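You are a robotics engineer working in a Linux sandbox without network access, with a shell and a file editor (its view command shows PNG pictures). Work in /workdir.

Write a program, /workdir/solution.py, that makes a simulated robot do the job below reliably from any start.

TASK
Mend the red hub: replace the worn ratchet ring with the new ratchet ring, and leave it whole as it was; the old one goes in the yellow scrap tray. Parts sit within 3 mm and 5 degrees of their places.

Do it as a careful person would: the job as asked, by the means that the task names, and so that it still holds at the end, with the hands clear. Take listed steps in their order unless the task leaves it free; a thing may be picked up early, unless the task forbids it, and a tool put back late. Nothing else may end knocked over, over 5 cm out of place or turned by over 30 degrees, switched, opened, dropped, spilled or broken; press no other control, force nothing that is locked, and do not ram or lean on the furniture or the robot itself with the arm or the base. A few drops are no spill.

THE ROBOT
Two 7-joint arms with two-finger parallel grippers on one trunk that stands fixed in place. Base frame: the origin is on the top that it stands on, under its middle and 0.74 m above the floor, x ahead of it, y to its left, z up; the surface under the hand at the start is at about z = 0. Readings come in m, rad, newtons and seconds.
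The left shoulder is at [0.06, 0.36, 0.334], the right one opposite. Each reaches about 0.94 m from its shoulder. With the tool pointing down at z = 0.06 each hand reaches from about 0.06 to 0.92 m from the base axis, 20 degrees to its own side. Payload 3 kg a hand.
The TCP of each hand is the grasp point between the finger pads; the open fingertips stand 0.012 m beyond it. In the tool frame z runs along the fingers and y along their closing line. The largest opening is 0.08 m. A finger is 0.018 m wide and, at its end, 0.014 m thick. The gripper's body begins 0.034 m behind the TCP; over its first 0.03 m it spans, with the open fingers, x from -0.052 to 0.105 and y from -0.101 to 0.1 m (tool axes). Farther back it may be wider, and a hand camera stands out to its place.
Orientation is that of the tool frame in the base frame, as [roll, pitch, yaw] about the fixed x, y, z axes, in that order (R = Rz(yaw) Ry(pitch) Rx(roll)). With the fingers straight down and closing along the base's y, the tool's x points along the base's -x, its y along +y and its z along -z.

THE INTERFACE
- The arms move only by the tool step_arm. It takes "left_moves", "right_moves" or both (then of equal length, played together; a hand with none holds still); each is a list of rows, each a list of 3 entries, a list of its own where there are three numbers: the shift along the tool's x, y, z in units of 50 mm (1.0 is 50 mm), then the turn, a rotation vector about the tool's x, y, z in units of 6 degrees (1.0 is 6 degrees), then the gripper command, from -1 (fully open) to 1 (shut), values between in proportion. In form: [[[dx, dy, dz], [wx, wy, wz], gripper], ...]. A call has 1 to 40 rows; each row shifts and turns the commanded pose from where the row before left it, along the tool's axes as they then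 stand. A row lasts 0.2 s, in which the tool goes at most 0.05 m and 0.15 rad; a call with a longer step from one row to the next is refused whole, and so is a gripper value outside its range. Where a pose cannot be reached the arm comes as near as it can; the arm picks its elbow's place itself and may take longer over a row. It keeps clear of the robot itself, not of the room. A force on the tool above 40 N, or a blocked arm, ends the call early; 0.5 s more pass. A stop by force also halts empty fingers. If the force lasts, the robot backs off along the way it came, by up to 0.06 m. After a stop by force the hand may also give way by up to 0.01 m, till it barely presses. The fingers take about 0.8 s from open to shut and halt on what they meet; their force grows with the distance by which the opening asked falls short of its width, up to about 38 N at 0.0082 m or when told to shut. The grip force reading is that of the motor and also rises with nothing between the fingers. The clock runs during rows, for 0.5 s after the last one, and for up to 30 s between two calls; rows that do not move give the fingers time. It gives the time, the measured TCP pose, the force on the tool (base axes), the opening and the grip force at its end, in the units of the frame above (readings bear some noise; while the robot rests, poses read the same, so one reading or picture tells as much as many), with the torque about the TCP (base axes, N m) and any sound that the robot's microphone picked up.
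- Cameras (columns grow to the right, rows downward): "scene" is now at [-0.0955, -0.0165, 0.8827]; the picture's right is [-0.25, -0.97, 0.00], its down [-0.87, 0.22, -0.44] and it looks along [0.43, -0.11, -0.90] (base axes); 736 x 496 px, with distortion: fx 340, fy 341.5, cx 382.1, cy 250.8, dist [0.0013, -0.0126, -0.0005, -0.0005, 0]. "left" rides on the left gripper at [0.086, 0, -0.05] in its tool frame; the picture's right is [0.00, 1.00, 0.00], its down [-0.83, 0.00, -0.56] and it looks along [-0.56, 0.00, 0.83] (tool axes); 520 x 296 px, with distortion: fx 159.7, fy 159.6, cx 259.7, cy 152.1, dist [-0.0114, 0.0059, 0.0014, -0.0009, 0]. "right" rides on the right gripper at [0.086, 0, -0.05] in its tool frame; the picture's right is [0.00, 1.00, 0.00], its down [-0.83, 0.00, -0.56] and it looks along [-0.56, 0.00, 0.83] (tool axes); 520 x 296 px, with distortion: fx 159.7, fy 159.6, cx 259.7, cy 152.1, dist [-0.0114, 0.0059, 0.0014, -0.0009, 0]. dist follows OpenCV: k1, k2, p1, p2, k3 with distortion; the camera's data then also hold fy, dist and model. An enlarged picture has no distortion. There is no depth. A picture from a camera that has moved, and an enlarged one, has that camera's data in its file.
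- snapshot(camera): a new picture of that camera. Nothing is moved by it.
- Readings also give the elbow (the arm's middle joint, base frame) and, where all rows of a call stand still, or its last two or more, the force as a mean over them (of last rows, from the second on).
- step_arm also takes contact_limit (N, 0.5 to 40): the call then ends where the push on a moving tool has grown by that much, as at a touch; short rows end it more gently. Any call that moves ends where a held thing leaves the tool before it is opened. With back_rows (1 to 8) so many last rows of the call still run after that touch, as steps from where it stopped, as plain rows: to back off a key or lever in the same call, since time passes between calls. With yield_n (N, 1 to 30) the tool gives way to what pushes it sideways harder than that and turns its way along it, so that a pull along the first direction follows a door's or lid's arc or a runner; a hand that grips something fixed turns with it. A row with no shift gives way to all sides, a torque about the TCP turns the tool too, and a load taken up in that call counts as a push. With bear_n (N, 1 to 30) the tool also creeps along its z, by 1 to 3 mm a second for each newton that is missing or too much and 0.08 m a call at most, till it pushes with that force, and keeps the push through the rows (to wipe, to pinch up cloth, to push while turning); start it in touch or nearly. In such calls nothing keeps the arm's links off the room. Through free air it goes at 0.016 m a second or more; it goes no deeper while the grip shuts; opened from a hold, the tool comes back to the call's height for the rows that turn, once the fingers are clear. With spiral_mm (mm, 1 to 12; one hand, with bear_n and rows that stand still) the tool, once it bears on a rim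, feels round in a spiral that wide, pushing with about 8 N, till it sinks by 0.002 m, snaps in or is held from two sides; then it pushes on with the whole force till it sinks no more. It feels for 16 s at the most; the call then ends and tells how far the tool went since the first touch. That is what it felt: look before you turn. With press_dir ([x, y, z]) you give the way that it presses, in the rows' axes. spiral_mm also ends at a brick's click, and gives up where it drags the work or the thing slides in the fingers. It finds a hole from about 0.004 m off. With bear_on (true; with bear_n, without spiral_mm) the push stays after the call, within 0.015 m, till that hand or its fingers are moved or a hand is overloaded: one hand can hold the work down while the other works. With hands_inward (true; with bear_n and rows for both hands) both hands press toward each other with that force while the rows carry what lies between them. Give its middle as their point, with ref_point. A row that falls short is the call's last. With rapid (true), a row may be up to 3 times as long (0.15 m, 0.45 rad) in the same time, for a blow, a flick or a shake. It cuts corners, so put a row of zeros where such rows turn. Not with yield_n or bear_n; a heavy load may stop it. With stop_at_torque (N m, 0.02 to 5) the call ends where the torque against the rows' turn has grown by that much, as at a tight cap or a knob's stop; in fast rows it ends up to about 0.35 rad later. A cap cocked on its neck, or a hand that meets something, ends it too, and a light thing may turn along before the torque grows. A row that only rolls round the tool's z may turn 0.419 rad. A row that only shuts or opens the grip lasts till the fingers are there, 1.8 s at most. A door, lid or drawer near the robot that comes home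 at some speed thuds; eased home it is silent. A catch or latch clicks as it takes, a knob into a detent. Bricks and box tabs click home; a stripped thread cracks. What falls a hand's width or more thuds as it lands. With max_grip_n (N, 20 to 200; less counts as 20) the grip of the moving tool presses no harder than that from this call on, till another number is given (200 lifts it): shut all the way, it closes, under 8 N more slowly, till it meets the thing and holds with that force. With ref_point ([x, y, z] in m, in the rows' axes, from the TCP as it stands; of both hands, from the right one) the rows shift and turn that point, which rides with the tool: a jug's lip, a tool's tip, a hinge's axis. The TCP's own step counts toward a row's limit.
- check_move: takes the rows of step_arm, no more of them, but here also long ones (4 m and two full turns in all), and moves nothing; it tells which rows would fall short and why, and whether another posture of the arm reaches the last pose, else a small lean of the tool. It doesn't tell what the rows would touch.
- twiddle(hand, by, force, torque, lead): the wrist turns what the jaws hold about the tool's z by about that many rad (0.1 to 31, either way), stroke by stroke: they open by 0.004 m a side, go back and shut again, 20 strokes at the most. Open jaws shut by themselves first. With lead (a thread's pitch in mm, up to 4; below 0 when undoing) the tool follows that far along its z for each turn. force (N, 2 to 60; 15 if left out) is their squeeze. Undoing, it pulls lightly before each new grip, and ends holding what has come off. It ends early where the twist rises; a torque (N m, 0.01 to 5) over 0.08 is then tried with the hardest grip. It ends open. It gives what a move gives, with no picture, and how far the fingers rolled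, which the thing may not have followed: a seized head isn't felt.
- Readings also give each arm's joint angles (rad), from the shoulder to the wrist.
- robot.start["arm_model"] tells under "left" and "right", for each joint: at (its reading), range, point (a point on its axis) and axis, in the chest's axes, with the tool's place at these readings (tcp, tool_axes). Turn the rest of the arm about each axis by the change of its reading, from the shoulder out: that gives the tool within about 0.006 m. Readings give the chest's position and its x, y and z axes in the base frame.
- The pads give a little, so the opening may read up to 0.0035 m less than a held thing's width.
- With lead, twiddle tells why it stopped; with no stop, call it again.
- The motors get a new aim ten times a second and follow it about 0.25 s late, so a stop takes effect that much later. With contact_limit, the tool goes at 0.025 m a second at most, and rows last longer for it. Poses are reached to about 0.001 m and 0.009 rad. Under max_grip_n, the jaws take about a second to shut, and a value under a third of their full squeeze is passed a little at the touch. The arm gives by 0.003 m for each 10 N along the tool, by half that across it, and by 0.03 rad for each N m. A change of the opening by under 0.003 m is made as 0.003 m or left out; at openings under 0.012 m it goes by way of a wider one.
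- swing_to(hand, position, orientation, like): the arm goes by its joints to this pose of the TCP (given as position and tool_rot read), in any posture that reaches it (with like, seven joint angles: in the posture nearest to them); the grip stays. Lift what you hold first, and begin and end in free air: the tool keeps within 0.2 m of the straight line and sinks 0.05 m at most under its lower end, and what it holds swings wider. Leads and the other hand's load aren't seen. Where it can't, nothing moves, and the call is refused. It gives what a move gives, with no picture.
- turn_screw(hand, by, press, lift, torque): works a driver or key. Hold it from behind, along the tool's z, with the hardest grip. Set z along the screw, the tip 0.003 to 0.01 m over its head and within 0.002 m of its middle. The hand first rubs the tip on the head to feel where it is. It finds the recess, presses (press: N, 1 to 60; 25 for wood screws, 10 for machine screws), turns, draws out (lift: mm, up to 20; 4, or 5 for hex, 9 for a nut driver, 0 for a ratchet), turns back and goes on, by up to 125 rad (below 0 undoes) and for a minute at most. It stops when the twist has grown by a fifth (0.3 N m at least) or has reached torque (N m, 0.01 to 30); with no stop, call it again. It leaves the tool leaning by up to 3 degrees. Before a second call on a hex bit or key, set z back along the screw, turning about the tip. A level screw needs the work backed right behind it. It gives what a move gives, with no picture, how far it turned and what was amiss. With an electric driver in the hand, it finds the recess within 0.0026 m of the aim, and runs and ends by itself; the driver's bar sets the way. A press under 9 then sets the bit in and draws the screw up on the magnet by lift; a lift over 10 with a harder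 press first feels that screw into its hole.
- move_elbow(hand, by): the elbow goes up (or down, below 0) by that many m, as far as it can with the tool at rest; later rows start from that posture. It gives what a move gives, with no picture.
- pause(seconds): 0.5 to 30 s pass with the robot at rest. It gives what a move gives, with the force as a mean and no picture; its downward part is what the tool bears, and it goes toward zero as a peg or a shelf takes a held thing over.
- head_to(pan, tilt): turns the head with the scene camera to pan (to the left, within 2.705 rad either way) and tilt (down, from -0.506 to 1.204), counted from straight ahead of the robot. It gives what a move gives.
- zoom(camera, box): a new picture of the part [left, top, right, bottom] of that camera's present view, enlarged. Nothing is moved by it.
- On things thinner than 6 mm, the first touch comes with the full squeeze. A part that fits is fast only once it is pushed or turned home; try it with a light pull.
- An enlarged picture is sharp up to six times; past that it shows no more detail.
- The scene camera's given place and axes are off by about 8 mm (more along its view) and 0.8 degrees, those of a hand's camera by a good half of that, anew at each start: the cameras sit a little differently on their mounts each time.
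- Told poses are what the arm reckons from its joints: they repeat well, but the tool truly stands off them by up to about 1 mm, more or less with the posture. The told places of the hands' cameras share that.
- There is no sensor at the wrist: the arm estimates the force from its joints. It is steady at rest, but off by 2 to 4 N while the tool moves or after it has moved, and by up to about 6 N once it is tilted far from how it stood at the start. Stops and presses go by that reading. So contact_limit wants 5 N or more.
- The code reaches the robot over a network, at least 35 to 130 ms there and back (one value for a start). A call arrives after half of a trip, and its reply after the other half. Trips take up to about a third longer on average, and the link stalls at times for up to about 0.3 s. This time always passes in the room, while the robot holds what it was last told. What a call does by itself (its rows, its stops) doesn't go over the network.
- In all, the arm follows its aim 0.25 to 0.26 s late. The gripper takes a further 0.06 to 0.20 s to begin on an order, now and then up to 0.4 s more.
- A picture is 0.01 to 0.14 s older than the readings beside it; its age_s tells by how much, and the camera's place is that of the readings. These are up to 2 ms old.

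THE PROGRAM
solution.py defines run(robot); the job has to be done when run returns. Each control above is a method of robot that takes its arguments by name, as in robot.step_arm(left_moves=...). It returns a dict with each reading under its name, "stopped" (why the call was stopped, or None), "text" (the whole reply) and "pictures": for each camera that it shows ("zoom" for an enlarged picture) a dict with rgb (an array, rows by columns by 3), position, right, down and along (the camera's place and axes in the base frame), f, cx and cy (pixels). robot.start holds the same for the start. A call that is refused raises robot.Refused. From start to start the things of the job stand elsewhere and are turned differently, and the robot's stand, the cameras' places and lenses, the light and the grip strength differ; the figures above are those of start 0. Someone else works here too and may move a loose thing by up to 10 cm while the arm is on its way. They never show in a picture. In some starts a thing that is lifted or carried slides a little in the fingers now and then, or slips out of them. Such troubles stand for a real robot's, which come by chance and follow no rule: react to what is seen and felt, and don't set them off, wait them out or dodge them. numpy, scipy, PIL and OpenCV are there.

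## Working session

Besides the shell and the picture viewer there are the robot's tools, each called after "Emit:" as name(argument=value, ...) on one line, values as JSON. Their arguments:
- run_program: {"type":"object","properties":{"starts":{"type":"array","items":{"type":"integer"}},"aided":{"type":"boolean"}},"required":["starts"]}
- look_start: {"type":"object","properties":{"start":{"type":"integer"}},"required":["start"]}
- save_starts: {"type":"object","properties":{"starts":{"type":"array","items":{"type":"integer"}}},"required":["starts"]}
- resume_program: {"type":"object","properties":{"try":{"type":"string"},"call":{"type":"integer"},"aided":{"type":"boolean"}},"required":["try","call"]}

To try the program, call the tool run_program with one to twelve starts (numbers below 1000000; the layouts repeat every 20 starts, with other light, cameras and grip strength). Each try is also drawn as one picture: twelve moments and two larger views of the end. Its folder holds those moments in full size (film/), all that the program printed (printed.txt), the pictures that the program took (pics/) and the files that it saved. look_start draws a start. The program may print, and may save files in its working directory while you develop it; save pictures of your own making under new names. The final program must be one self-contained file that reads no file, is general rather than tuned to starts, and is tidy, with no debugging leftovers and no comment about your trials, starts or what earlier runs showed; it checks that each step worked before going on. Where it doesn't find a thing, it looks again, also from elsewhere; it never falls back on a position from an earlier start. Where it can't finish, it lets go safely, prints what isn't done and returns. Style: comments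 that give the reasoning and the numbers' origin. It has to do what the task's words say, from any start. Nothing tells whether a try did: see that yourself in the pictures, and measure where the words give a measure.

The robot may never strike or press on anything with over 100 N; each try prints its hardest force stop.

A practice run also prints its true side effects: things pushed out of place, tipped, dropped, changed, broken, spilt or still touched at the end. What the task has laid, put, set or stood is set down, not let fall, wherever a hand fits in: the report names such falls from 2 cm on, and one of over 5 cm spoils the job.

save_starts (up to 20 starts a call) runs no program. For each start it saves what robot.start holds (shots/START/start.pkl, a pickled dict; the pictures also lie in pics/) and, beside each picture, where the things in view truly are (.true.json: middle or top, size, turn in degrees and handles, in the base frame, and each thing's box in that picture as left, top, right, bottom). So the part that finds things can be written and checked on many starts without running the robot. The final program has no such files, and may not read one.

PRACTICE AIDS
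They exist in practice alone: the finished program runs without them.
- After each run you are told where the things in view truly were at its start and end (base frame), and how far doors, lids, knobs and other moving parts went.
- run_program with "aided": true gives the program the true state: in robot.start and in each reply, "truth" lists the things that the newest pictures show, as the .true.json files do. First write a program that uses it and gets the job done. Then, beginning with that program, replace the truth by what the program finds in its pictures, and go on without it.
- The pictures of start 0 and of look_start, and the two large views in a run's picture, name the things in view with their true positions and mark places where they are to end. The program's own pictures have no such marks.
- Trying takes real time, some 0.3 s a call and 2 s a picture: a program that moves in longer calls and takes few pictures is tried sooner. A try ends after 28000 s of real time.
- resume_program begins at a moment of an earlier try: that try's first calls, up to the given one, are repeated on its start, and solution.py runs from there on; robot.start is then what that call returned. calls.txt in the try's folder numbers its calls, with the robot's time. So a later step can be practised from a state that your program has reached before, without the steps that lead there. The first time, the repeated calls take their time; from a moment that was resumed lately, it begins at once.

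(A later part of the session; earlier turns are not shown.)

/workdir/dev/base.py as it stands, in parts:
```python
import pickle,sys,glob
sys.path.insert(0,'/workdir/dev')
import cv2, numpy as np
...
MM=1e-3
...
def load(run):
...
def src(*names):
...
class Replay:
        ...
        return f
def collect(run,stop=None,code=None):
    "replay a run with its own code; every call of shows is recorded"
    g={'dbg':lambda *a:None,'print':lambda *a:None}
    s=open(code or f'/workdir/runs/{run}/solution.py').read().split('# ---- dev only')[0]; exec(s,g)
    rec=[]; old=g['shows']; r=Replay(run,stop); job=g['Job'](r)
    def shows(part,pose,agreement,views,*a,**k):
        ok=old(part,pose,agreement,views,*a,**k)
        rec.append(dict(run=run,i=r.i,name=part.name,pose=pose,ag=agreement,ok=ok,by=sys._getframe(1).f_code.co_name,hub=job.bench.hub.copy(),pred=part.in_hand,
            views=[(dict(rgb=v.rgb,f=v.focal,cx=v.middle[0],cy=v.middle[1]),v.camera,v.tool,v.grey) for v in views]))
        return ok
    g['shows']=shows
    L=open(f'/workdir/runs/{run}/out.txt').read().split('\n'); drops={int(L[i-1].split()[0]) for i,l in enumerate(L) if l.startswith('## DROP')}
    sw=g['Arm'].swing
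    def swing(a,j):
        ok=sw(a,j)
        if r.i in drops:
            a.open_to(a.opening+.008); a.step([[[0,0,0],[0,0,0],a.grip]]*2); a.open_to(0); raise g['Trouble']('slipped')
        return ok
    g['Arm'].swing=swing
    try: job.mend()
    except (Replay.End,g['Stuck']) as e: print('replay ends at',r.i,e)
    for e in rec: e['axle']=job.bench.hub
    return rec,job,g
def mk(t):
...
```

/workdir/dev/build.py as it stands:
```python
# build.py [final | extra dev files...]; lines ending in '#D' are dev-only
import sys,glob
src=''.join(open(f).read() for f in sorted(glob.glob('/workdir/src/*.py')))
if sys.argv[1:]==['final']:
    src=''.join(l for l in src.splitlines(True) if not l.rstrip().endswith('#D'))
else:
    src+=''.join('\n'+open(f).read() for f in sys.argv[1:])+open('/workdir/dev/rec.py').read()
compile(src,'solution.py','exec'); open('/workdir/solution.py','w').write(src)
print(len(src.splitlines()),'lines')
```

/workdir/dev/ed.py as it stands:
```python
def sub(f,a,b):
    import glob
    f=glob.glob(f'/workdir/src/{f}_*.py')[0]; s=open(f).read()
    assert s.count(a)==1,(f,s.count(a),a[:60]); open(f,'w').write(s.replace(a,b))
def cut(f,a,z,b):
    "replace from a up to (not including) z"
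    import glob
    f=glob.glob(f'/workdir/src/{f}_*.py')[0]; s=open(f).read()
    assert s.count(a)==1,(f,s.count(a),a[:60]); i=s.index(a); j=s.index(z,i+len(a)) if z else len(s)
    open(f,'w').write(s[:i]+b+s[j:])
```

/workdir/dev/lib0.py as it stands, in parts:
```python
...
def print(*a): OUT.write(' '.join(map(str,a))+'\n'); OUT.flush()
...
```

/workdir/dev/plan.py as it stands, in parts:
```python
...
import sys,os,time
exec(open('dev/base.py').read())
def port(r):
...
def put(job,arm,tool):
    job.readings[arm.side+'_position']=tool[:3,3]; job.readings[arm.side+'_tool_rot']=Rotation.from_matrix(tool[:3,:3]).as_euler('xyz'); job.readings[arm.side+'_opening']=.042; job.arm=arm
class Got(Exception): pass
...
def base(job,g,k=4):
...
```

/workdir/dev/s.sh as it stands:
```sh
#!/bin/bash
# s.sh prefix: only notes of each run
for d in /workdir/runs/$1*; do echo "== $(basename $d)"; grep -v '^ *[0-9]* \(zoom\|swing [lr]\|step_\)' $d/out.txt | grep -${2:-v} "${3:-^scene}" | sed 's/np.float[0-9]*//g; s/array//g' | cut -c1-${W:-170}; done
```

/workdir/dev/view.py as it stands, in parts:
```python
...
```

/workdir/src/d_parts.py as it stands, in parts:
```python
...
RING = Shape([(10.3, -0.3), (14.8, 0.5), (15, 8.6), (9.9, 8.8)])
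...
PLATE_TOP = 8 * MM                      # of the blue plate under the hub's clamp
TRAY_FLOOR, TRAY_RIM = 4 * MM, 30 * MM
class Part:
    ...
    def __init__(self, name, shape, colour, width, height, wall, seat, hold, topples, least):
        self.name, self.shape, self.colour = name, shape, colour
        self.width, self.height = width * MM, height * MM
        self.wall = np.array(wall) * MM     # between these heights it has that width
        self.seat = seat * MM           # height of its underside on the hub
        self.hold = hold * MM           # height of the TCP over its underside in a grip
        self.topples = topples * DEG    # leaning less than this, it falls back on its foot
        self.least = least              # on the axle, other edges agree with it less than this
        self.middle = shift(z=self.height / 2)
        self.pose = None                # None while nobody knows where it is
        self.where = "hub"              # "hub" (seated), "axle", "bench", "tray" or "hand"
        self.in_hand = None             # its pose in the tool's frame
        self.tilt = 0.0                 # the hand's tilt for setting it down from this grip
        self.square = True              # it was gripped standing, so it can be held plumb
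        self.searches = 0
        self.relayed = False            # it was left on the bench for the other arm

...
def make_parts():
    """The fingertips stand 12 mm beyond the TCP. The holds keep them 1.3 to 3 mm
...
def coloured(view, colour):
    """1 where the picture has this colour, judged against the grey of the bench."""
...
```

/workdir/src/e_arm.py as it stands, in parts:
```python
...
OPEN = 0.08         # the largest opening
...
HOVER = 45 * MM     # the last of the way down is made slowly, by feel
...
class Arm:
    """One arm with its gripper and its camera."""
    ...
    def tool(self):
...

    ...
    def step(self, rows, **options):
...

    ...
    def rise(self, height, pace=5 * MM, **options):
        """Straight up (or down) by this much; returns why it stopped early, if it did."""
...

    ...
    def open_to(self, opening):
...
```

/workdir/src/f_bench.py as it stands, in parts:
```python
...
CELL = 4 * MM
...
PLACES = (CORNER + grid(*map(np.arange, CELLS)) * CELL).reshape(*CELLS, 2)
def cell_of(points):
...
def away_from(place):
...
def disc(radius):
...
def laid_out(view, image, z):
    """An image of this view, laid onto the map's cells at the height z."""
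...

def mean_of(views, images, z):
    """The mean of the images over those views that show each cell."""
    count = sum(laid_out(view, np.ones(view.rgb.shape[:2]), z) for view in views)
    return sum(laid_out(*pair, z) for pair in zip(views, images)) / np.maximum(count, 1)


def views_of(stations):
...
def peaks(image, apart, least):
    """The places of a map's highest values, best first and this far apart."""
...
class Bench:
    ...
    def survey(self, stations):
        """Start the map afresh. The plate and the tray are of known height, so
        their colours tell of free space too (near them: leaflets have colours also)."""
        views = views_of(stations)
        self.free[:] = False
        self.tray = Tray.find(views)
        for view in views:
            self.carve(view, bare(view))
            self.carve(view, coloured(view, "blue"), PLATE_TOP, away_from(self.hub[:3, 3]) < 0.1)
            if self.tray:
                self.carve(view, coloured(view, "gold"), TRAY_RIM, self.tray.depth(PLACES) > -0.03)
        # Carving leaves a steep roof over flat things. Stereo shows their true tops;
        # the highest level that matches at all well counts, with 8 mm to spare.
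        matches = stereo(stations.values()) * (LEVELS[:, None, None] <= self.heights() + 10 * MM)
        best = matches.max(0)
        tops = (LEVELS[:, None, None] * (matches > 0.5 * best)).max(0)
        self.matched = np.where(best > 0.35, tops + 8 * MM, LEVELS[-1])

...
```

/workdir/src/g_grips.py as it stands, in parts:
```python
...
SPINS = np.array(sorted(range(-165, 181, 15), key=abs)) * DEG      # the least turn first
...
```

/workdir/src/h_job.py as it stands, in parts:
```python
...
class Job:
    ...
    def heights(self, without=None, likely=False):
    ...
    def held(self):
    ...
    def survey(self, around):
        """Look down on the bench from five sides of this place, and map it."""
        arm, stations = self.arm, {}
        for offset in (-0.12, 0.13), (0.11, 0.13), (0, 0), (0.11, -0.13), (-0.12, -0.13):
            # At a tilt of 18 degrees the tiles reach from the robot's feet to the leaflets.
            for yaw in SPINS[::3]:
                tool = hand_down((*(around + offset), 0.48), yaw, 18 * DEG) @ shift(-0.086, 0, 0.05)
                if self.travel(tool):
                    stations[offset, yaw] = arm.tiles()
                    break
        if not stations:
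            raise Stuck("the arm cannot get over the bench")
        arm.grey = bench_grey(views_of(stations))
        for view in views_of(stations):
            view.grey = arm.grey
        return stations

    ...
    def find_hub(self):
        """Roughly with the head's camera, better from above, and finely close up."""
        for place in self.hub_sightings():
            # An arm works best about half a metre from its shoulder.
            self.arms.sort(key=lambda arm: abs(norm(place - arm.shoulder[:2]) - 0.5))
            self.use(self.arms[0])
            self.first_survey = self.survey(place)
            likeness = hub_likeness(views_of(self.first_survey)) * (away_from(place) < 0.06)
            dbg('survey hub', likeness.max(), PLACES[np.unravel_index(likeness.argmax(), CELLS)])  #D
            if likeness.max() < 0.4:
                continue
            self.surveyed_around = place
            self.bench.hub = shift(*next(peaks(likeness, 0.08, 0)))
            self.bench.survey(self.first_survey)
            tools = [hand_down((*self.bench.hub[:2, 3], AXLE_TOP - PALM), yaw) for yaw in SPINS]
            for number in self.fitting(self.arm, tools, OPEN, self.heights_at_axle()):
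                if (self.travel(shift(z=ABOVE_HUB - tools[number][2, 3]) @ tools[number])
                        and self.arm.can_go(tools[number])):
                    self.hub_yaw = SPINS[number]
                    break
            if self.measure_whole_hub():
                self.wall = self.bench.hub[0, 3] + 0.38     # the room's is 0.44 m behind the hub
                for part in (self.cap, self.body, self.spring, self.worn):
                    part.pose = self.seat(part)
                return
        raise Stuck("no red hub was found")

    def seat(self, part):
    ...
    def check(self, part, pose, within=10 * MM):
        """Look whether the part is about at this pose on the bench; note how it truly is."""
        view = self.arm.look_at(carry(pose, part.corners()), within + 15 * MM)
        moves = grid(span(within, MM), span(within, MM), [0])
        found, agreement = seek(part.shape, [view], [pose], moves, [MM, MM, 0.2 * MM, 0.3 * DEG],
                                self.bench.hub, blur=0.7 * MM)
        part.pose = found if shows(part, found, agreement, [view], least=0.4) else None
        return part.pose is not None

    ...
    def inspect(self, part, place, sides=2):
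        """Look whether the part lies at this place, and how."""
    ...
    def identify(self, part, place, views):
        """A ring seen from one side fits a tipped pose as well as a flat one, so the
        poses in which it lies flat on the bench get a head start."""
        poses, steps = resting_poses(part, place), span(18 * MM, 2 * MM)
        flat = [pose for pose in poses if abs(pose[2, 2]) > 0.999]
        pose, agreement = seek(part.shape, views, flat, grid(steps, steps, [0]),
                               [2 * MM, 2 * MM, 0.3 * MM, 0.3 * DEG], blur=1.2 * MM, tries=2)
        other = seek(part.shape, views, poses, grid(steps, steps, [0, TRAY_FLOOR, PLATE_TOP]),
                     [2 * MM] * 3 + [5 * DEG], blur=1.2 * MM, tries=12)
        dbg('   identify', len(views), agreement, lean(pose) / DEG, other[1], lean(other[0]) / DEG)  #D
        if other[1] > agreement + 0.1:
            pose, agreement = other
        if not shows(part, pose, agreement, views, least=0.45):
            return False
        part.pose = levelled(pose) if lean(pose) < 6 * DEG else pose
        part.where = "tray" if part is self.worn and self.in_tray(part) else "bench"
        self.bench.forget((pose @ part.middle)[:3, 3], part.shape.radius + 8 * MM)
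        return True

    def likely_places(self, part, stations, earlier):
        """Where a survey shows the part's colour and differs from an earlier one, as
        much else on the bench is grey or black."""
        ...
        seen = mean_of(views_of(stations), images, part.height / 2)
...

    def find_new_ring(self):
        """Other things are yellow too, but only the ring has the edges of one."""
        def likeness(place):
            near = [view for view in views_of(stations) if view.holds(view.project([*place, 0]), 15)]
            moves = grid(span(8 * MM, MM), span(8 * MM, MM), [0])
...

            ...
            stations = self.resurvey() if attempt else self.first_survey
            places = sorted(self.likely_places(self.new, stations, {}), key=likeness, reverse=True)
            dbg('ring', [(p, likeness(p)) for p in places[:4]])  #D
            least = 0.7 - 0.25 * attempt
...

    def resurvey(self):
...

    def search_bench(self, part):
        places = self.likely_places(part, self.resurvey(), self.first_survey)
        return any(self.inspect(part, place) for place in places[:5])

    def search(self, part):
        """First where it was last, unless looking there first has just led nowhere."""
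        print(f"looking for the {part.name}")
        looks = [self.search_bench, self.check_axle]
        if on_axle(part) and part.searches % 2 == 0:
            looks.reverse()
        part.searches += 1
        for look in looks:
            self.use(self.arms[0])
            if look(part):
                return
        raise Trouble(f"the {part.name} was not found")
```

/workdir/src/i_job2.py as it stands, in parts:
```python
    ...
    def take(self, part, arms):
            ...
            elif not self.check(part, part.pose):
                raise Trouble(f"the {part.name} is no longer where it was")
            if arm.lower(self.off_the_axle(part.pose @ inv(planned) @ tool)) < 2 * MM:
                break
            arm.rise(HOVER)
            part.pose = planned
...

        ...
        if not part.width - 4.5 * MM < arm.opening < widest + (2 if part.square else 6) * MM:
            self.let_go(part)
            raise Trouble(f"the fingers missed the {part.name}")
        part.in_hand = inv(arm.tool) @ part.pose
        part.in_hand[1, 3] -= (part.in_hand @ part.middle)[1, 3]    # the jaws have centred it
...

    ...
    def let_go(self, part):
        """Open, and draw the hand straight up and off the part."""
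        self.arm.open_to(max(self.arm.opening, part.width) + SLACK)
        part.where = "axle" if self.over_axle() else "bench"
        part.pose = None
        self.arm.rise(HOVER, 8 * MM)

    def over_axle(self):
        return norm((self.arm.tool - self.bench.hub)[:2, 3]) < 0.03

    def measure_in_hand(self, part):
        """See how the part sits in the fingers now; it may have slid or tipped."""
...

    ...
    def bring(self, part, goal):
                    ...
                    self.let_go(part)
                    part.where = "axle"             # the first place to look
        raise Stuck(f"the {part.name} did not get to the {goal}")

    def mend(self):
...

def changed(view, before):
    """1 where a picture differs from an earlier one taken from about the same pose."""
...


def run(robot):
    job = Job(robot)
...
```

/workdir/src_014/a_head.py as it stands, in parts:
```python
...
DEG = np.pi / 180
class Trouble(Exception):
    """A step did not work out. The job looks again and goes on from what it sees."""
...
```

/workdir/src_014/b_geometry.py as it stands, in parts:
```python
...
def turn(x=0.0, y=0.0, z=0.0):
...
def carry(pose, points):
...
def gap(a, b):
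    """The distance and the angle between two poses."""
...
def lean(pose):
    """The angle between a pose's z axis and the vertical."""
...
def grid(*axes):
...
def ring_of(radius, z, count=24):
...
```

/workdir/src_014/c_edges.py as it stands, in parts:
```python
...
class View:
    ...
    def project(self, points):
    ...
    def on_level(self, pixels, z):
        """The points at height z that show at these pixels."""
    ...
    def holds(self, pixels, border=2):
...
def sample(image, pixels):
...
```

View /workdir/m.png

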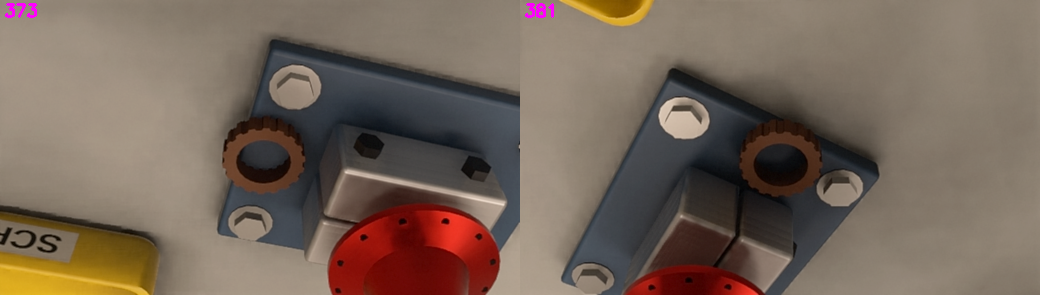

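```bash
cd /workdir && python3 - <<'E'
s=open('dev/base.py').read()
s=s.replace("def collect(run,stop=None,code=None):","def collect(run,stop=None,code=None,patch=None):").replace("    try: job.mend()\n","    if patch: patch(g,job,r)\n    try: job.mend()\n")
open('dev/base.py','w').write(s)
E
cat > /tmp/a.py <<'E'
import sys; sys.path.insert(0,'/workdir/dev')
from base import *
D=[]
pk=lambda st:{k:[(dict(rgb=v.rgb,f=v.focal,cx=v.middle[0],cy=v.middle[1]),v.camera,v.tool,v.grey) for v in vs] for k,vs in st.items()}
for run in ('016_start18','016_start17','016_start12','016_start19','013_start2','014_start5','015_start5'):
    def patch(g,job,r):
        old=g['Job'].likely_places
        def lp(s,part,st,earlier,*a):
            if earlier and isinstance(st,dict):
                i=max(i for i in range(r.i) if r.log[i][0]=='pause') if any(x[0]=='pause' for x in r.log[:r.i]) else r.i-40
                D.append(dict(run=run,i=r.i,name=part.name,st=pk(st),earlier=pk(earlier),h=s.heights(),near=r.log[i][2][s.arm.side+'_position'] if not isinstance(r.log[i][2],str) else None,hub=s.bench.hub,known=[(p.name,p.pose) for p in s.parts if p.pose is not None and p.where in('bench','tray')]))
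                print(run,r.i,part.name,D[-1]['near'],list(st)==list(earlier))
            return old(s,part,st,earlier,*a)
        g['Job'].likely_places=lp
    try: collect(run,patch=patch)
    except Exception as e: print(run,repr(e))
pickle.dump(D,open('/tmp/searches.pkl','wb'))
E
python3 /tmp/a.py
```

```text
016_start18 150 end cap [0.2909, -0.0279, 0.231] False
016_start18 275 freehub body [0.3003, -0.031, 0.2397] False
016_start18 350 spring [0.2907, -0.028, 0.2299] False
016_start18 439 worn ring [0.421, -0.1075, 0.2485] False
016_start18 553 new ring [0.196, 0.1305, 0.2132] False
replay ends at 675 the spring lies where no hand can grip it
016_start17 138 end cap [0.411, -0.1837, 0.2254] False
replay ends at 138 the left arm cannot get out of the way
016_start12 128 end cap [0.2905, -0.0534, 0.2297] True
016_start12 216 freehub body [0.2906, -0.054, 0.2392] True
016_start12 293 spring [0.2907, -0.0539, 0.2283] True
016_start12 386 worn ring [0.3469, -0.1701, 0.3229] True
replay ends at 386 the left arm cannot get out of the way
016_start19 147 end cap [0.3267, 0.0993, 0.2267] True
016_start19 298 worn ring [0.3143, -0.0917, 0.236] True
016_start19 367 worn ring [0.3143, -0.0917, 0.236] True
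replay ends at 401 the left arm cannot get out of the way
013_start2 TypeError("patch.<locals>.lp() missing 1 required positional argument: 'earlier'")
014_start5 TypeError("patch.<locals>.lp() missing 1 required positional argument: 'earlier'")
015_start5 162 end cap [0.2402, -0.0443, 0.2258] True
015_start5 202 end cap [0.2402, -0.0443, 0.2258] True
015_start5 286 end cap [0.2402, -0.0443, 0.2258] True
replay ends at 313 the end cap lies where no hand can grip it
```

```bash
cd /workdir && for r in 016_start12 016_start19 015_start5; do W=150 dev/s.sh $r | grep -v "seat \|grip \|down \|free \|in hand\|identify" | grep -A12 "^## looking" | grep "^##\|likely\|shows" | awk '!/shows/ || $0 ~ /0\.[5-9]/' ; done | cut -c1-150
```

```text
## looking for the end cap
   shows end cap 0.2734 0.507 [ 0.309  -0.1132  0.1593] 0.3633
likely end cap [(([0.296, 0.112]), (0.5726314)), (([-0.06 ,  0.288]), (0.35219803)), (([0.352, 0.632]), (0.32974485)), (([ 0.532, -0.152]), (0.2485376
   shows end cap 0.7674 0.9861 [0.2964 0.1155 0.0162] 180
   shows freehub body 0.7654 0.6276 [ 0.3094 -0.1149  0.1198] 0.3701
## the part slipped out of the fingers
## looking for the freehub body
   shows freehub body 0.7762 0.6556 [ 0.3096 -0.1155  0.1199] 0.317
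   shows freehub body 0.7872 0.6382 [ 0.31   -0.1156  0.1198] 0.4404
## DROP freehub body [ 0.2906 -0.0537  0.2393]
## the part slipped out of the fingers
## looking for the freehub body
likely freehub body [(([0.288, 0.096]), (0.41834342)), (([ 0.64, -0.3 ]), (0.23157106)), (([0.552, 0.112]), (0.18682441)), (([0.64, 0.04]), (0.1635236
   shows freehub body 0.6839 0.9309 [0.2932 0.1012 0.0393] 179.7
   shows spring 0.7704 0.8869 [ 0.3091 -0.1151  0.1292] 0.2366
## DROP spring [ 0.2908 -0.0537  0.2281]
## the part slipped out of the fingers
## looking for the spring
   shows spring 0.5071 0.0563 [ 0.3091 -0.1179  0.1279] 12.44
likely spring [(([0.356, 0.636]), (0.46631926)), (([0.276, 0.08 ]), (0.38209948)), (([0.584, 0.54 ]), (0.37382784)), (([ 0.296, -0.064]), (0.30932173)
   shows spring 0.3255 0.6065 [0.3375 0.6199 0.    ] 0.02862
   shows worn ring 0.5775 0.8531 [ 0.3091 -0.1148  0.1191] 0.3983
## DROP worn ring [ 0.347  -0.1703  0.323 ]
## the part slipped out of the fingers
## looking for the worn ring
   shows worn ring 0.5159 0.242 [ 0.3098 -0.1152  0.1199] 0.1304
   shows worn ring 0.6248 0.1981 [ 0.3102 -0.1153  0.1187] 15.27
likely worn ring [(([ 0.308, -0.796]), (0.07797733)), (([ 0.276, -0.164]), (0.06918912)), (([ 0.392, -0.308]), (0.06734512)), (([ 0.28 , -0.072]), (0.
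## Not done: the left arm cannot get out of the way.
## cpu 32.05 calls 388
## looking for the end cap
likely end cap [(([0.324, 0.688]), (0.7175726)), (([0.328, 0.096]), (0.5677532)), (([ 0.228, -0.696]), (0.53804564)), (([0.3  , 0.724]), (0.45492023))
   shows end cap 0.3442 0.9886 [0.3159 0.7    0.0126] 92.08
   shows end cap 0.7801 0.9537 [ 0.3277  0.0996 -0.0003] 0.06432
   shows freehub body 0.805 0.6273 [ 0.26   -0.0153  0.1199] 0.1673
   shows freehub body 0.7634 0.58 [0.3839 0.0247 0.0446] 0.2303
   shows freehub body 0.8409 0.7224 [0.3845 0.0233 0.    ] 0.05142
   shows spring 0.8003 0.9024 [ 0.2602 -0.0148  0.1293] 0.3248
   shows spring 0.7918 0.9174 [0.3758 0.1485 0.0441] 0.5357
   shows spring 0.7106 1 [ 0.3757  0.149  -0.    ] 0.09139
   shows worn ring 0.5967 0.8783 [ 0.2593 -0.0149  0.1203] 0.581
## looking for the worn ring
   shows worn ring 0.6512 0.1416 [ 0.2594 -0.0176  0.1183] 29.24
likely worn ring [(([ 0.256, -0.068]), (0.36399132)), (([0.28 , 0.684]), (0.124788746)), (([0.4  , 0.036]), (0.09175586)), (([0.216, 0.028]), (0.08402
   shows worn ring 0.7421 0.9756 [ 0.2554 -0.0669  0.0099] 0.3755
## the worn ring is no longer where it was
## looking for the worn ring
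likely worn ring [(([ 0.256, -0.068]), (0.3866827)), (([0.404, 0.028]), (0.100949906)), (([0.216, 0.028]), (0.08438697)), (([ 0.26 , -0.452]), (0.0815
   shows worn ring 0.7513 0.9579 [ 0.2554 -0.0669  0.0101] 0.4163
## Not done: the left arm cannot get out of the way.
## cpu 31.22 calls 403
## looking for the end cap
   shows end cap 0.4255 0.4001 [0.2575 0.0817 0.1579] 0.6701
## the fingers missed the end cap
## looking for the end cap
likely end cap [(([0.74 , 0.092]), (0.42277196)), (([ 0.74 , -0.548]), (0.40140656)), (([ 0.74 , -0.488]), (0.39069158)), (([0.696, 0.088]), (0.381015
## the end cap was not found
## looking for the end cap
likely end cap [(([ 0.728, -0.476]), (0.5088364)), (([0.74 , 0.096]), (0.41706532)), (([ 0.516, -0.676]), (0.40176904)), (([ 0.272, -0.216]), (0.39298
   shows end cap 0.3922 0.8352 [ 0.5334 -0.6542  0.0204] 90.39
## the fingers missed the end cap
## looking for the end cap
likely end cap [(([ 0.732, -0.476]), (0.46998018)), (([ 0.74 , -0.676]), (0.43143404)), (([0.744, 0.092]), (0.42610422)), (([0.692, 0.06 ]), (0.421233
## the fingers missed the end cap
## looking for the end cap
## cpu 30.2 calls 321
```

```bash
cd /workdir && cat > /tmp/b.py <<'E'
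import sys; sys.path.insert(0,'/workdir/dev')
from base import *
dbg=lambda *a:None
src('a','b','c','d','e','f','g')
s=open('/workdir/src/i_job2.py').read(); exec(s[s.index('def changed'):s.index('def run')])
D=pickle.load(open('/tmp/searches.pkl','rb'))
P={p.name:p for p in make_parts()}
T={('016_start18',150):(.288,-.179),('016_start18',275):(.168,-.116),('016_start18',350):(.296,-.168),('016_start18',439):(.421,-.1075),('016_start18',553):(.4286,.2339),('016_start17',138):(.412,-.185),('016_start12',128):(.296,.1155),('016_start12',216):(.293,.101),('016_start12',293):(.276,.08),('016_start19',147):(.3277,.0996),('016_start19',298):(.2554,-.067),('015_start5',162):(.272,-.216)}
ims=[]
for d in D:
    part=P[d['name']]; views=[];images=[]
    for k,vs in d['st'].items():
        if k in d['earlier']:
            for a,b in zip(vs,d['earlier'][k]):
                a,b=mk(a),mk(b); views.append(a); images.append(changed(a,b)*(0.4+0.6*coloured(a,part.colour)))
    z=part.height/2
    count=sum(laid_out(v,np.ones(v.rgb.shape[:2]),z) for v in views)
    stack=np.array([laid_out(v,cv2.GaussianBlur(i.astype(np.float32),(0,0),2),z) for v,i in zip(views,images)])
    seen=stack.sum(0)/np.maximum(count,3)
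    patch = disc(part.shape.radius / CELL)
    around = disc(part.shape.radius / CELL + 4) - np.pad(disc(part.shape.radius / CELL + 1), 3)
    seen = cv2.filter2D(seen, -1, np.pad(patch, 4) / patch.sum() - around / around.sum())
    seen*=cv2.dilate((d['h']>0).astype(np.uint8),disc(2))
    for n,p in d['known']: seen[away_from(p[:3,3])<.025]*=.2
    seen/=1+(away_from(np.array(d['near']))/.3)**2
    pk=list(itertools.islice(peaks(seen,.04,.0),5)); t=T.get((d['run'],d['i']))
    print(d['run'],d['i'],d['name'],len(views),' '.join('%s(%.2f,%.2f)%.2f'%('*' if t and norm(p-t)<.025 else '',*p,seen[cell_of(p)]) for p in pk))
E
python3 /tmp/b.py
```

```text
Traceback (most recent call last):
  File "/tmp/b.py", line 7, in <module>
    P={p.name:p for p in make_parts()}
                         ^^^^^^^^^^
NameError: name 'make_parts' is not defined
```

```bash
cd /workdir && grep -n "def src" -A2 dev/base.py; sed -i "s/^src('a','b','c','d','e','f','g')/for f in sorted(glob.glob('\/workdir\/src\/[a-g]_*.py')): exec(open(f).read())/" /tmp/b.py; python3 /tmp/b.py
```

```text
51:def src(*names):
52-    for f in names: exec(open(glob.glob(f'/workdir/src/{f}_*.py')[0]).read(),globals())
53-def rlog(run): return pickle.load(open(f'/workdir/runs/{run}/log.pkl','rb'))
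016_start18 150 end cap 12 *(0.29,-0.17)0.38 (0.30,0.04)0.21 (0.57,0.06)0.12 (0.58,0.12)0.11 (0.57,-0.33)0.11
016_start18 275 freehub body 12 *(0.17,-0.11)0.44 (0.29,-0.16)0.14 (0.30,0.04)0.10 (0.56,0.06)0.08 (0.54,0.10)0.06
016_start18 350 spring 12 *(0.29,-0.17)0.46 (0.20,-0.13)0.40 (0.18,-0.09)0.28 (0.36,-0.04)0.17 (0.15,-0.14)0.15
016_start18 439 worn ring 12 *(0.42,-0.11)0.27 (0.29,-0.17)0.17 (0.19,-0.12)0.09 (0.57,-0.17)0.07 (0.36,0.08)0.07
016_start18 553 new ring 12 *(0.43,0.24)0.33 (0.29,-0.18)0.10 (0.18,-0.12)0.08 (0.30,0.03)0.07 (0.36,0.08)0.05
016_start17 138 end cap 12 *(0.42,-0.19)0.32 (0.32,0.01)0.15 (0.26,-0.19)0.15 (0.27,-0.05)0.15 (0.38,-0.01)0.14
016_start12 128 end cap 20 *(0.30,0.11)0.41 (0.54,-0.14)0.13 (0.32,-0.12)0.12 (0.34,-0.16)0.09 (0.64,-0.24)0.08
016_start12 216 freehub body 20 *(0.28,0.09)0.23 (0.64,-0.30)0.07 (0.52,-0.17)0.07 (0.54,0.12)0.07 (0.64,0.04)0.05
016_start12 293 spring 20 (0.30,-0.06)0.30 *(0.28,0.08)0.28 (0.32,0.11)0.20 (0.54,-0.14)0.15 (0.57,0.03)0.10
016_start12 386 worn ring 20 (0.40,-0.31)0.24 (0.29,-0.06)0.12 (0.27,-0.16)0.07 (0.27,0.09)0.06 (0.54,-0.14)0.06
016_start19 147 end cap 20 *(0.33,0.10)0.56 (0.26,-0.02)0.13 (0.33,0.24)0.12 (0.48,0.06)0.11 (0.48,0.00)0.10
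016_start19 298 worn ring 20 *(0.26,-0.07)0.42 (0.41,0.01)0.14 (0.38,0.05)0.10 (0.22,0.03)0.06 (0.36,0.01)0.06
016_start19 367 worn ring 20 (0.26,-0.07)0.39 (0.41,0.01)0.13 (0.38,0.05)0.09 (0.22,0.03)0.06 (0.27,-0.01)0.05
015_start5 162 end cap 20 *(0.28,-0.22)0.28 (0.26,0.09)0.10 (0.51,-0.04)0.09 (0.19,0.02)0.09 (0.33,0.02)0.09
015_start5 202 end cap 20 (0.27,-0.22)0.29 (0.26,0.09)0.12 (0.51,-0.04)0.11 (0.32,0.02)0.10 (0.20,0.02)0.09
015_start5 286 end cap 20 (0.28,-0.22)0.28 (0.26,0.09)0.13 (0.62,-0.09)0.09 (0.33,0.02)0.09 (0.04,0.00)0.08
```

```bash
cd /workdir && python3 - <<'E'
exec(open('dev/ed.py').read())
sub('f','''def mean_of(views, images, z):
    """The mean of the images over those views that show each cell."""
    count = sum(laid_out(view, np.ones(view.rgb.shape[:2]), z) for view in views)
    return sum(laid_out(*pair, z) for pair in zip(views, images)) / np.maximum(count, 1)
''','''def mean_of(views, images, z, fewest=1):
    """The mean of the images over those views that show each cell, or over the fewest."""
    count = sum(laid_out(view, np.ones(view.rgb.shape[:2]), z) for view in views)
    return sum(laid_out(*pair, z) for pair in zip(views, images)) / np.maximum(count, fewest)


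def blobs(image, radius):
    """How much more a map has within this radius of each cell than just outside it."""
    inner = np.pad(disc(radius / CELL), 4)
    outer = disc(radius / CELL + 4) - np.pad(disc(radius / CELL + 1), 3)
    return cv2.filter2D(image, -1, inner / inner.sum() - outer / outer.sum())


def changed(view, before):
    """1 where a picture differs from an earlier one taken from about the same pose."""
    height, width = view.rgb.shape[:2]
    pixels = grid(np.arange(height), np.arange(width))[:, ::-1].reshape(height, width, 2)
    pixels = before.project(view.on_level(pixels, 0))
    earlier = sample(before.smooth, pixels)
    # Against the range of each pixel's neighbours, as edges never match exactly.
    over = np.maximum(view.smooth - cv2.dilate(earlier, disc(1)), cv2.erode(earlier, disc(1)) - view.smooth)
    return (over.max(2) / 0.04 - 0.4).clip(0, 1) * before.holds(pixels, 3)
''')
cut('i','def changed(view, before)','def run(robot)','')
cut('h','    def likely_places(','    def find_new_ring','')
sub('h',"""            places = sorted(self.likely_places(self.new, stations, {}), key=likeness, reverse=True)
""","""            views = views_of(stations)
            yellow = blobs(mean_of(views, [coloured(view, "gold") for view in views], 5 * MM), RING.radius)
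            places = itertools.islice(peaks(yellow * (PLACES[..., 0] < self.wall - 0.05), 0.04, 0.03), 15)
            places = sorted(places, key=likeness, reverse=True)
""")
sub('h',"near = [view for view in views_of(stations) if view.holds","near = [view for view in views if view.holds")
cut('h','    def search_bench(','    def search(','''    def search_bench(self, part):
        """Look closely where the bench has changed since the start: most where that is in
        the part's colour and near where it was lost. A fallen part rolls some 0.3 m."""
        pairs = [pair for key, views in self.resurvey().items()
                 for pair in zip(views, self.first_survey.get(key, []))]
        if not pairs:
            return False
        news = [changed(view, before) * (0.4 + 0.6 * coloured(view, part.colour)) for view, before in pairs]
        merit = blobs(mean_of([view for view, _ in pairs], news, part.height / 2, 3), part.shape.radius)
        merit *= cv2.dilate((self.heights() > 0).astype(np.uint8), disc(2)) * (away_from(self.bench.hub[:3, 3]) > 0.02)
        merit /= 1 + (away_from(part.near) / 0.3) ** 2
        for other in self.parts:
            if other.pose is not None:
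                merit[away_from((other.pose @ other.middle)[:3, 3]) < other.shape.radius + 8 * MM] *= 0.2
        dbg('likely', part.name, ' '.join('(%.3f,%.3f)%.2f' % (*p, merit[cell_of(p)]) for p in itertools.islice(peaks(merit, 0.03, 0.02), 5)))  #D
        return any(self.inspect(part, place) for place in itertools.islice(peaks(merit, 0.03, 0.04), 4))

''')
sub('h',"""            for yaw in SPINS[::3]:
                tool""","""            # The same poses as at first are preferred, so that the pictures can be compared.
            for yaw in sorted(SPINS[::3], key=lambda yaw: (offset, yaw) not in self.first_survey):
                tool""")
sub('h',"""                    part.pose = self.seat(part)
""","""                    part.pose, part.near = self.seat(part), self.bench.hub[:2, 3]
""")
sub('h',"""        part.pose = found if shows(part, found, agreement, [view], least=0.4) else None
""","""        part.near = pose[:2, 3]
        part.pose = right_way(part, found, [view]) if shows(part, found, agreement, [view], least=0.4) else None
""")
sub('h',"""        if not shows(part, pose, agreement, views, least=0.45):
            return False
""","""        # One picture of the clutter may fit some fallen pose by chance; two hardly do.
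        if not shows(part, pose, agreement, views, least=0.43 if len(views) > 1 or lean(pose) < 6 * DEG else 0.65):
            return False
        pose = right_way(part, pose, views)
""")
sub('h',"grid(steps, steps, [0, TRAY_FLOOR, PLATE_TOP]),","grid(steps, steps, np.arange(6) * 4 * MM),")
sub('d',"""        self.where = "hub" ""","""        self.near = None                # where it was last seen or held
        self.where = "hub" """)
open('src/d_parts.py','a').write('''

def right_way(part, pose, views):
    """The pose, turned over if need be. The new ring's outline is the same both ways
    up, but its underside has 18 teeth. They make its brightness ripple by over 5 %
    round the face, where the flat top stays under 1 %."""
    for view in views if part.name == "new ring" else []:
        eye = carry(inv(pose @ part.middle), view.camera[:3, 3])
        if abs(eye[2]) > 0.3 * norm(eye):
            face = carry(pose, ring_of(12.2 * MM, part.height * (eye[2] > 0), 144))
            light = np.log(sample(view.smooth[..., :2].mean(2), view.project(face)[None])[0] + 0.01)
            toothed = norm(np.fft.rfft(light)[16:21]) / 144 > 0.018
            dbg('   teeth', norm(np.fft.rfft(light)[16:21]) / 144, eye[2] / norm(eye))  #D
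            if toothed == (eye[2] > 0):
                return pose @ part.middle @ turn(y=np.pi) @ inv(part.middle)
            break
    return pose
''')
sub('i',"""                raise Trouble(f"the {part.name} is no longer where it was")
""","""                raise Trouble(f"the {part.name} is no longer where it was")
            elif gap(part.pose, planned)[1] > 90 * DEG:
                raise Trouble(f"the {part.name} lies the other way round")
""")
sub('i',"""        part.pose = None
        self.arm.rise(HOVER, 8 * MM)
""","""        part.pose, part.near = None, self.arm.tool[:2, 3]
        self.arm.rise(HOVER, 8 * MM)
""")
sub('i',"""        part.where = "axle" if self.over_axle() else "bench"
""","""        # A slip is reported late, when the hand has gone on by a few centimetres.
        part.where = "axle" if norm((self.arm.tool - self.bench.hub)[:2, 3]) < 0.07 else "bench"
""")
cut('i','    def over_axle(','    def measure_in_hand','')
sub('i',"""                    part.where = "axle"             # the first place to look
""","")
sub('i',"""            self.let_go(part)
            within =""","""            self.let_go(part)
            part.where = "bench"
            within =""")
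E
cat > dev/drop.py <<'E'

# ---- dev only
import random as _r
_r.seed()
_JOB=[]; _init=Job.__init__; _TRUTH={}
_NAMES={'end cap':'axle end cap','freehub body':'black freehub body','spring':'ratchet spring','worn ring':'worn ratchet ring','new ring':'new ratchet ring'}
def _i(s,r): _init(s,r); _JOB.append(s)
Job.__init__=_i
def _truth(p,look=False):
    job=_JOB[0]
    if look: job.robot.snapshot(camera='scene')
    for n,k,o in job.robot.log[::-1][:12]:
        if isinstance(o,dict):
            for t in o.get('truth') or []:
                if t['name']==_NAMES[p.name]: return t
def _tell(p,what):
    t=_truth(p)
    if t and p.pose is not None:
        e=((p.pose@p.middle)[:3,3]-t['centre'])*1000; bad=norm(e)>3 or abs(lean(p.pose)/DEG-t['tilt'])>12 and p.name not in('spring','worn ring')
        if bad or what=='identify': dbg('## WRONG' if bad else '## RIGHT',what,p.name,e.round(1),'lean %.0f'%(lean(p.pose)/DEG),'true',t['centre'],t['tilt'])
    elif p.pose is None: dbg('## MISSED',what,p.name,t and (t['centre'],t['tilt']))
    else: dbg('## NOTRUTH',what,p.name,p.pose[:3,3])
_id=Job.identify; _ch=Job.check
def _identify(s,p,*a,**k):
    ok=_id(s,p,*a,**k); _tell(p,'identify'); return ok
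def _check(s,p,*a,**k):
    ok=_ch(s,p,*a,**k); _tell(p,'check'); return ok
Job.identify=_identify; Job.check=_check
_swing=Arm.swing; _DROPS={}
def _sw(s,j):
    ok=_swing(s,j); job=_JOB[0]; p=job.held()
    if p and _DROPS.get(p.name,0)<DROP_N and _r.random()<DROP_P.get(p.name,0) and norm((s.tool-job.bench.hub)[:2,3])>.03:
        _DROPS[p.name]=_DROPS.get(p.name,0)+1; dbg('## DROP',p.name,s.tool[:3,3])
        s.grip=1-2*(s.opening+.006)/OPEN; a=_r.random()*6.283; d=np.array([np.cos(a),np.sin(a),0])*.25; w=np.array([_r.uniform(-1,1),_r.uniform(-1,1),0])*.4
        s.step([[d.tolist(),w.tolist(),1.0],[d.tolist(),w.tolist(),s.grip],[d.tolist(),w.tolist(),s.grip]]+[[(-d).tolist(),(-w).tolist(),s.grip]]*3); s.open_to(0)
        raise Trouble("the part slipped out of the fingers")
    return ok
Arm.swing=_sw
DROP_N=1
DROP_P={'end cap':.5,'freehub body':.5,'spring':.5,'worn ring':.3,'new ring':.7}
E
python3 - <<'E'
s=open('/workdir/dev/base.py').read()
a=s.index("            a.open_to(a.opening+.008)"); b=s.index("\n",a)
s=s[:a]+"            a.step([[[0,0,0],[0,0,0],a.grip]]*2); a.open_to(0); raise g['Trouble']('slipped')"+s[b:]
open('/workdir/dev/base.py','w').write(s)
E
python3 dev/build.py dev/drop.py
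```

```text
1873 lines
```

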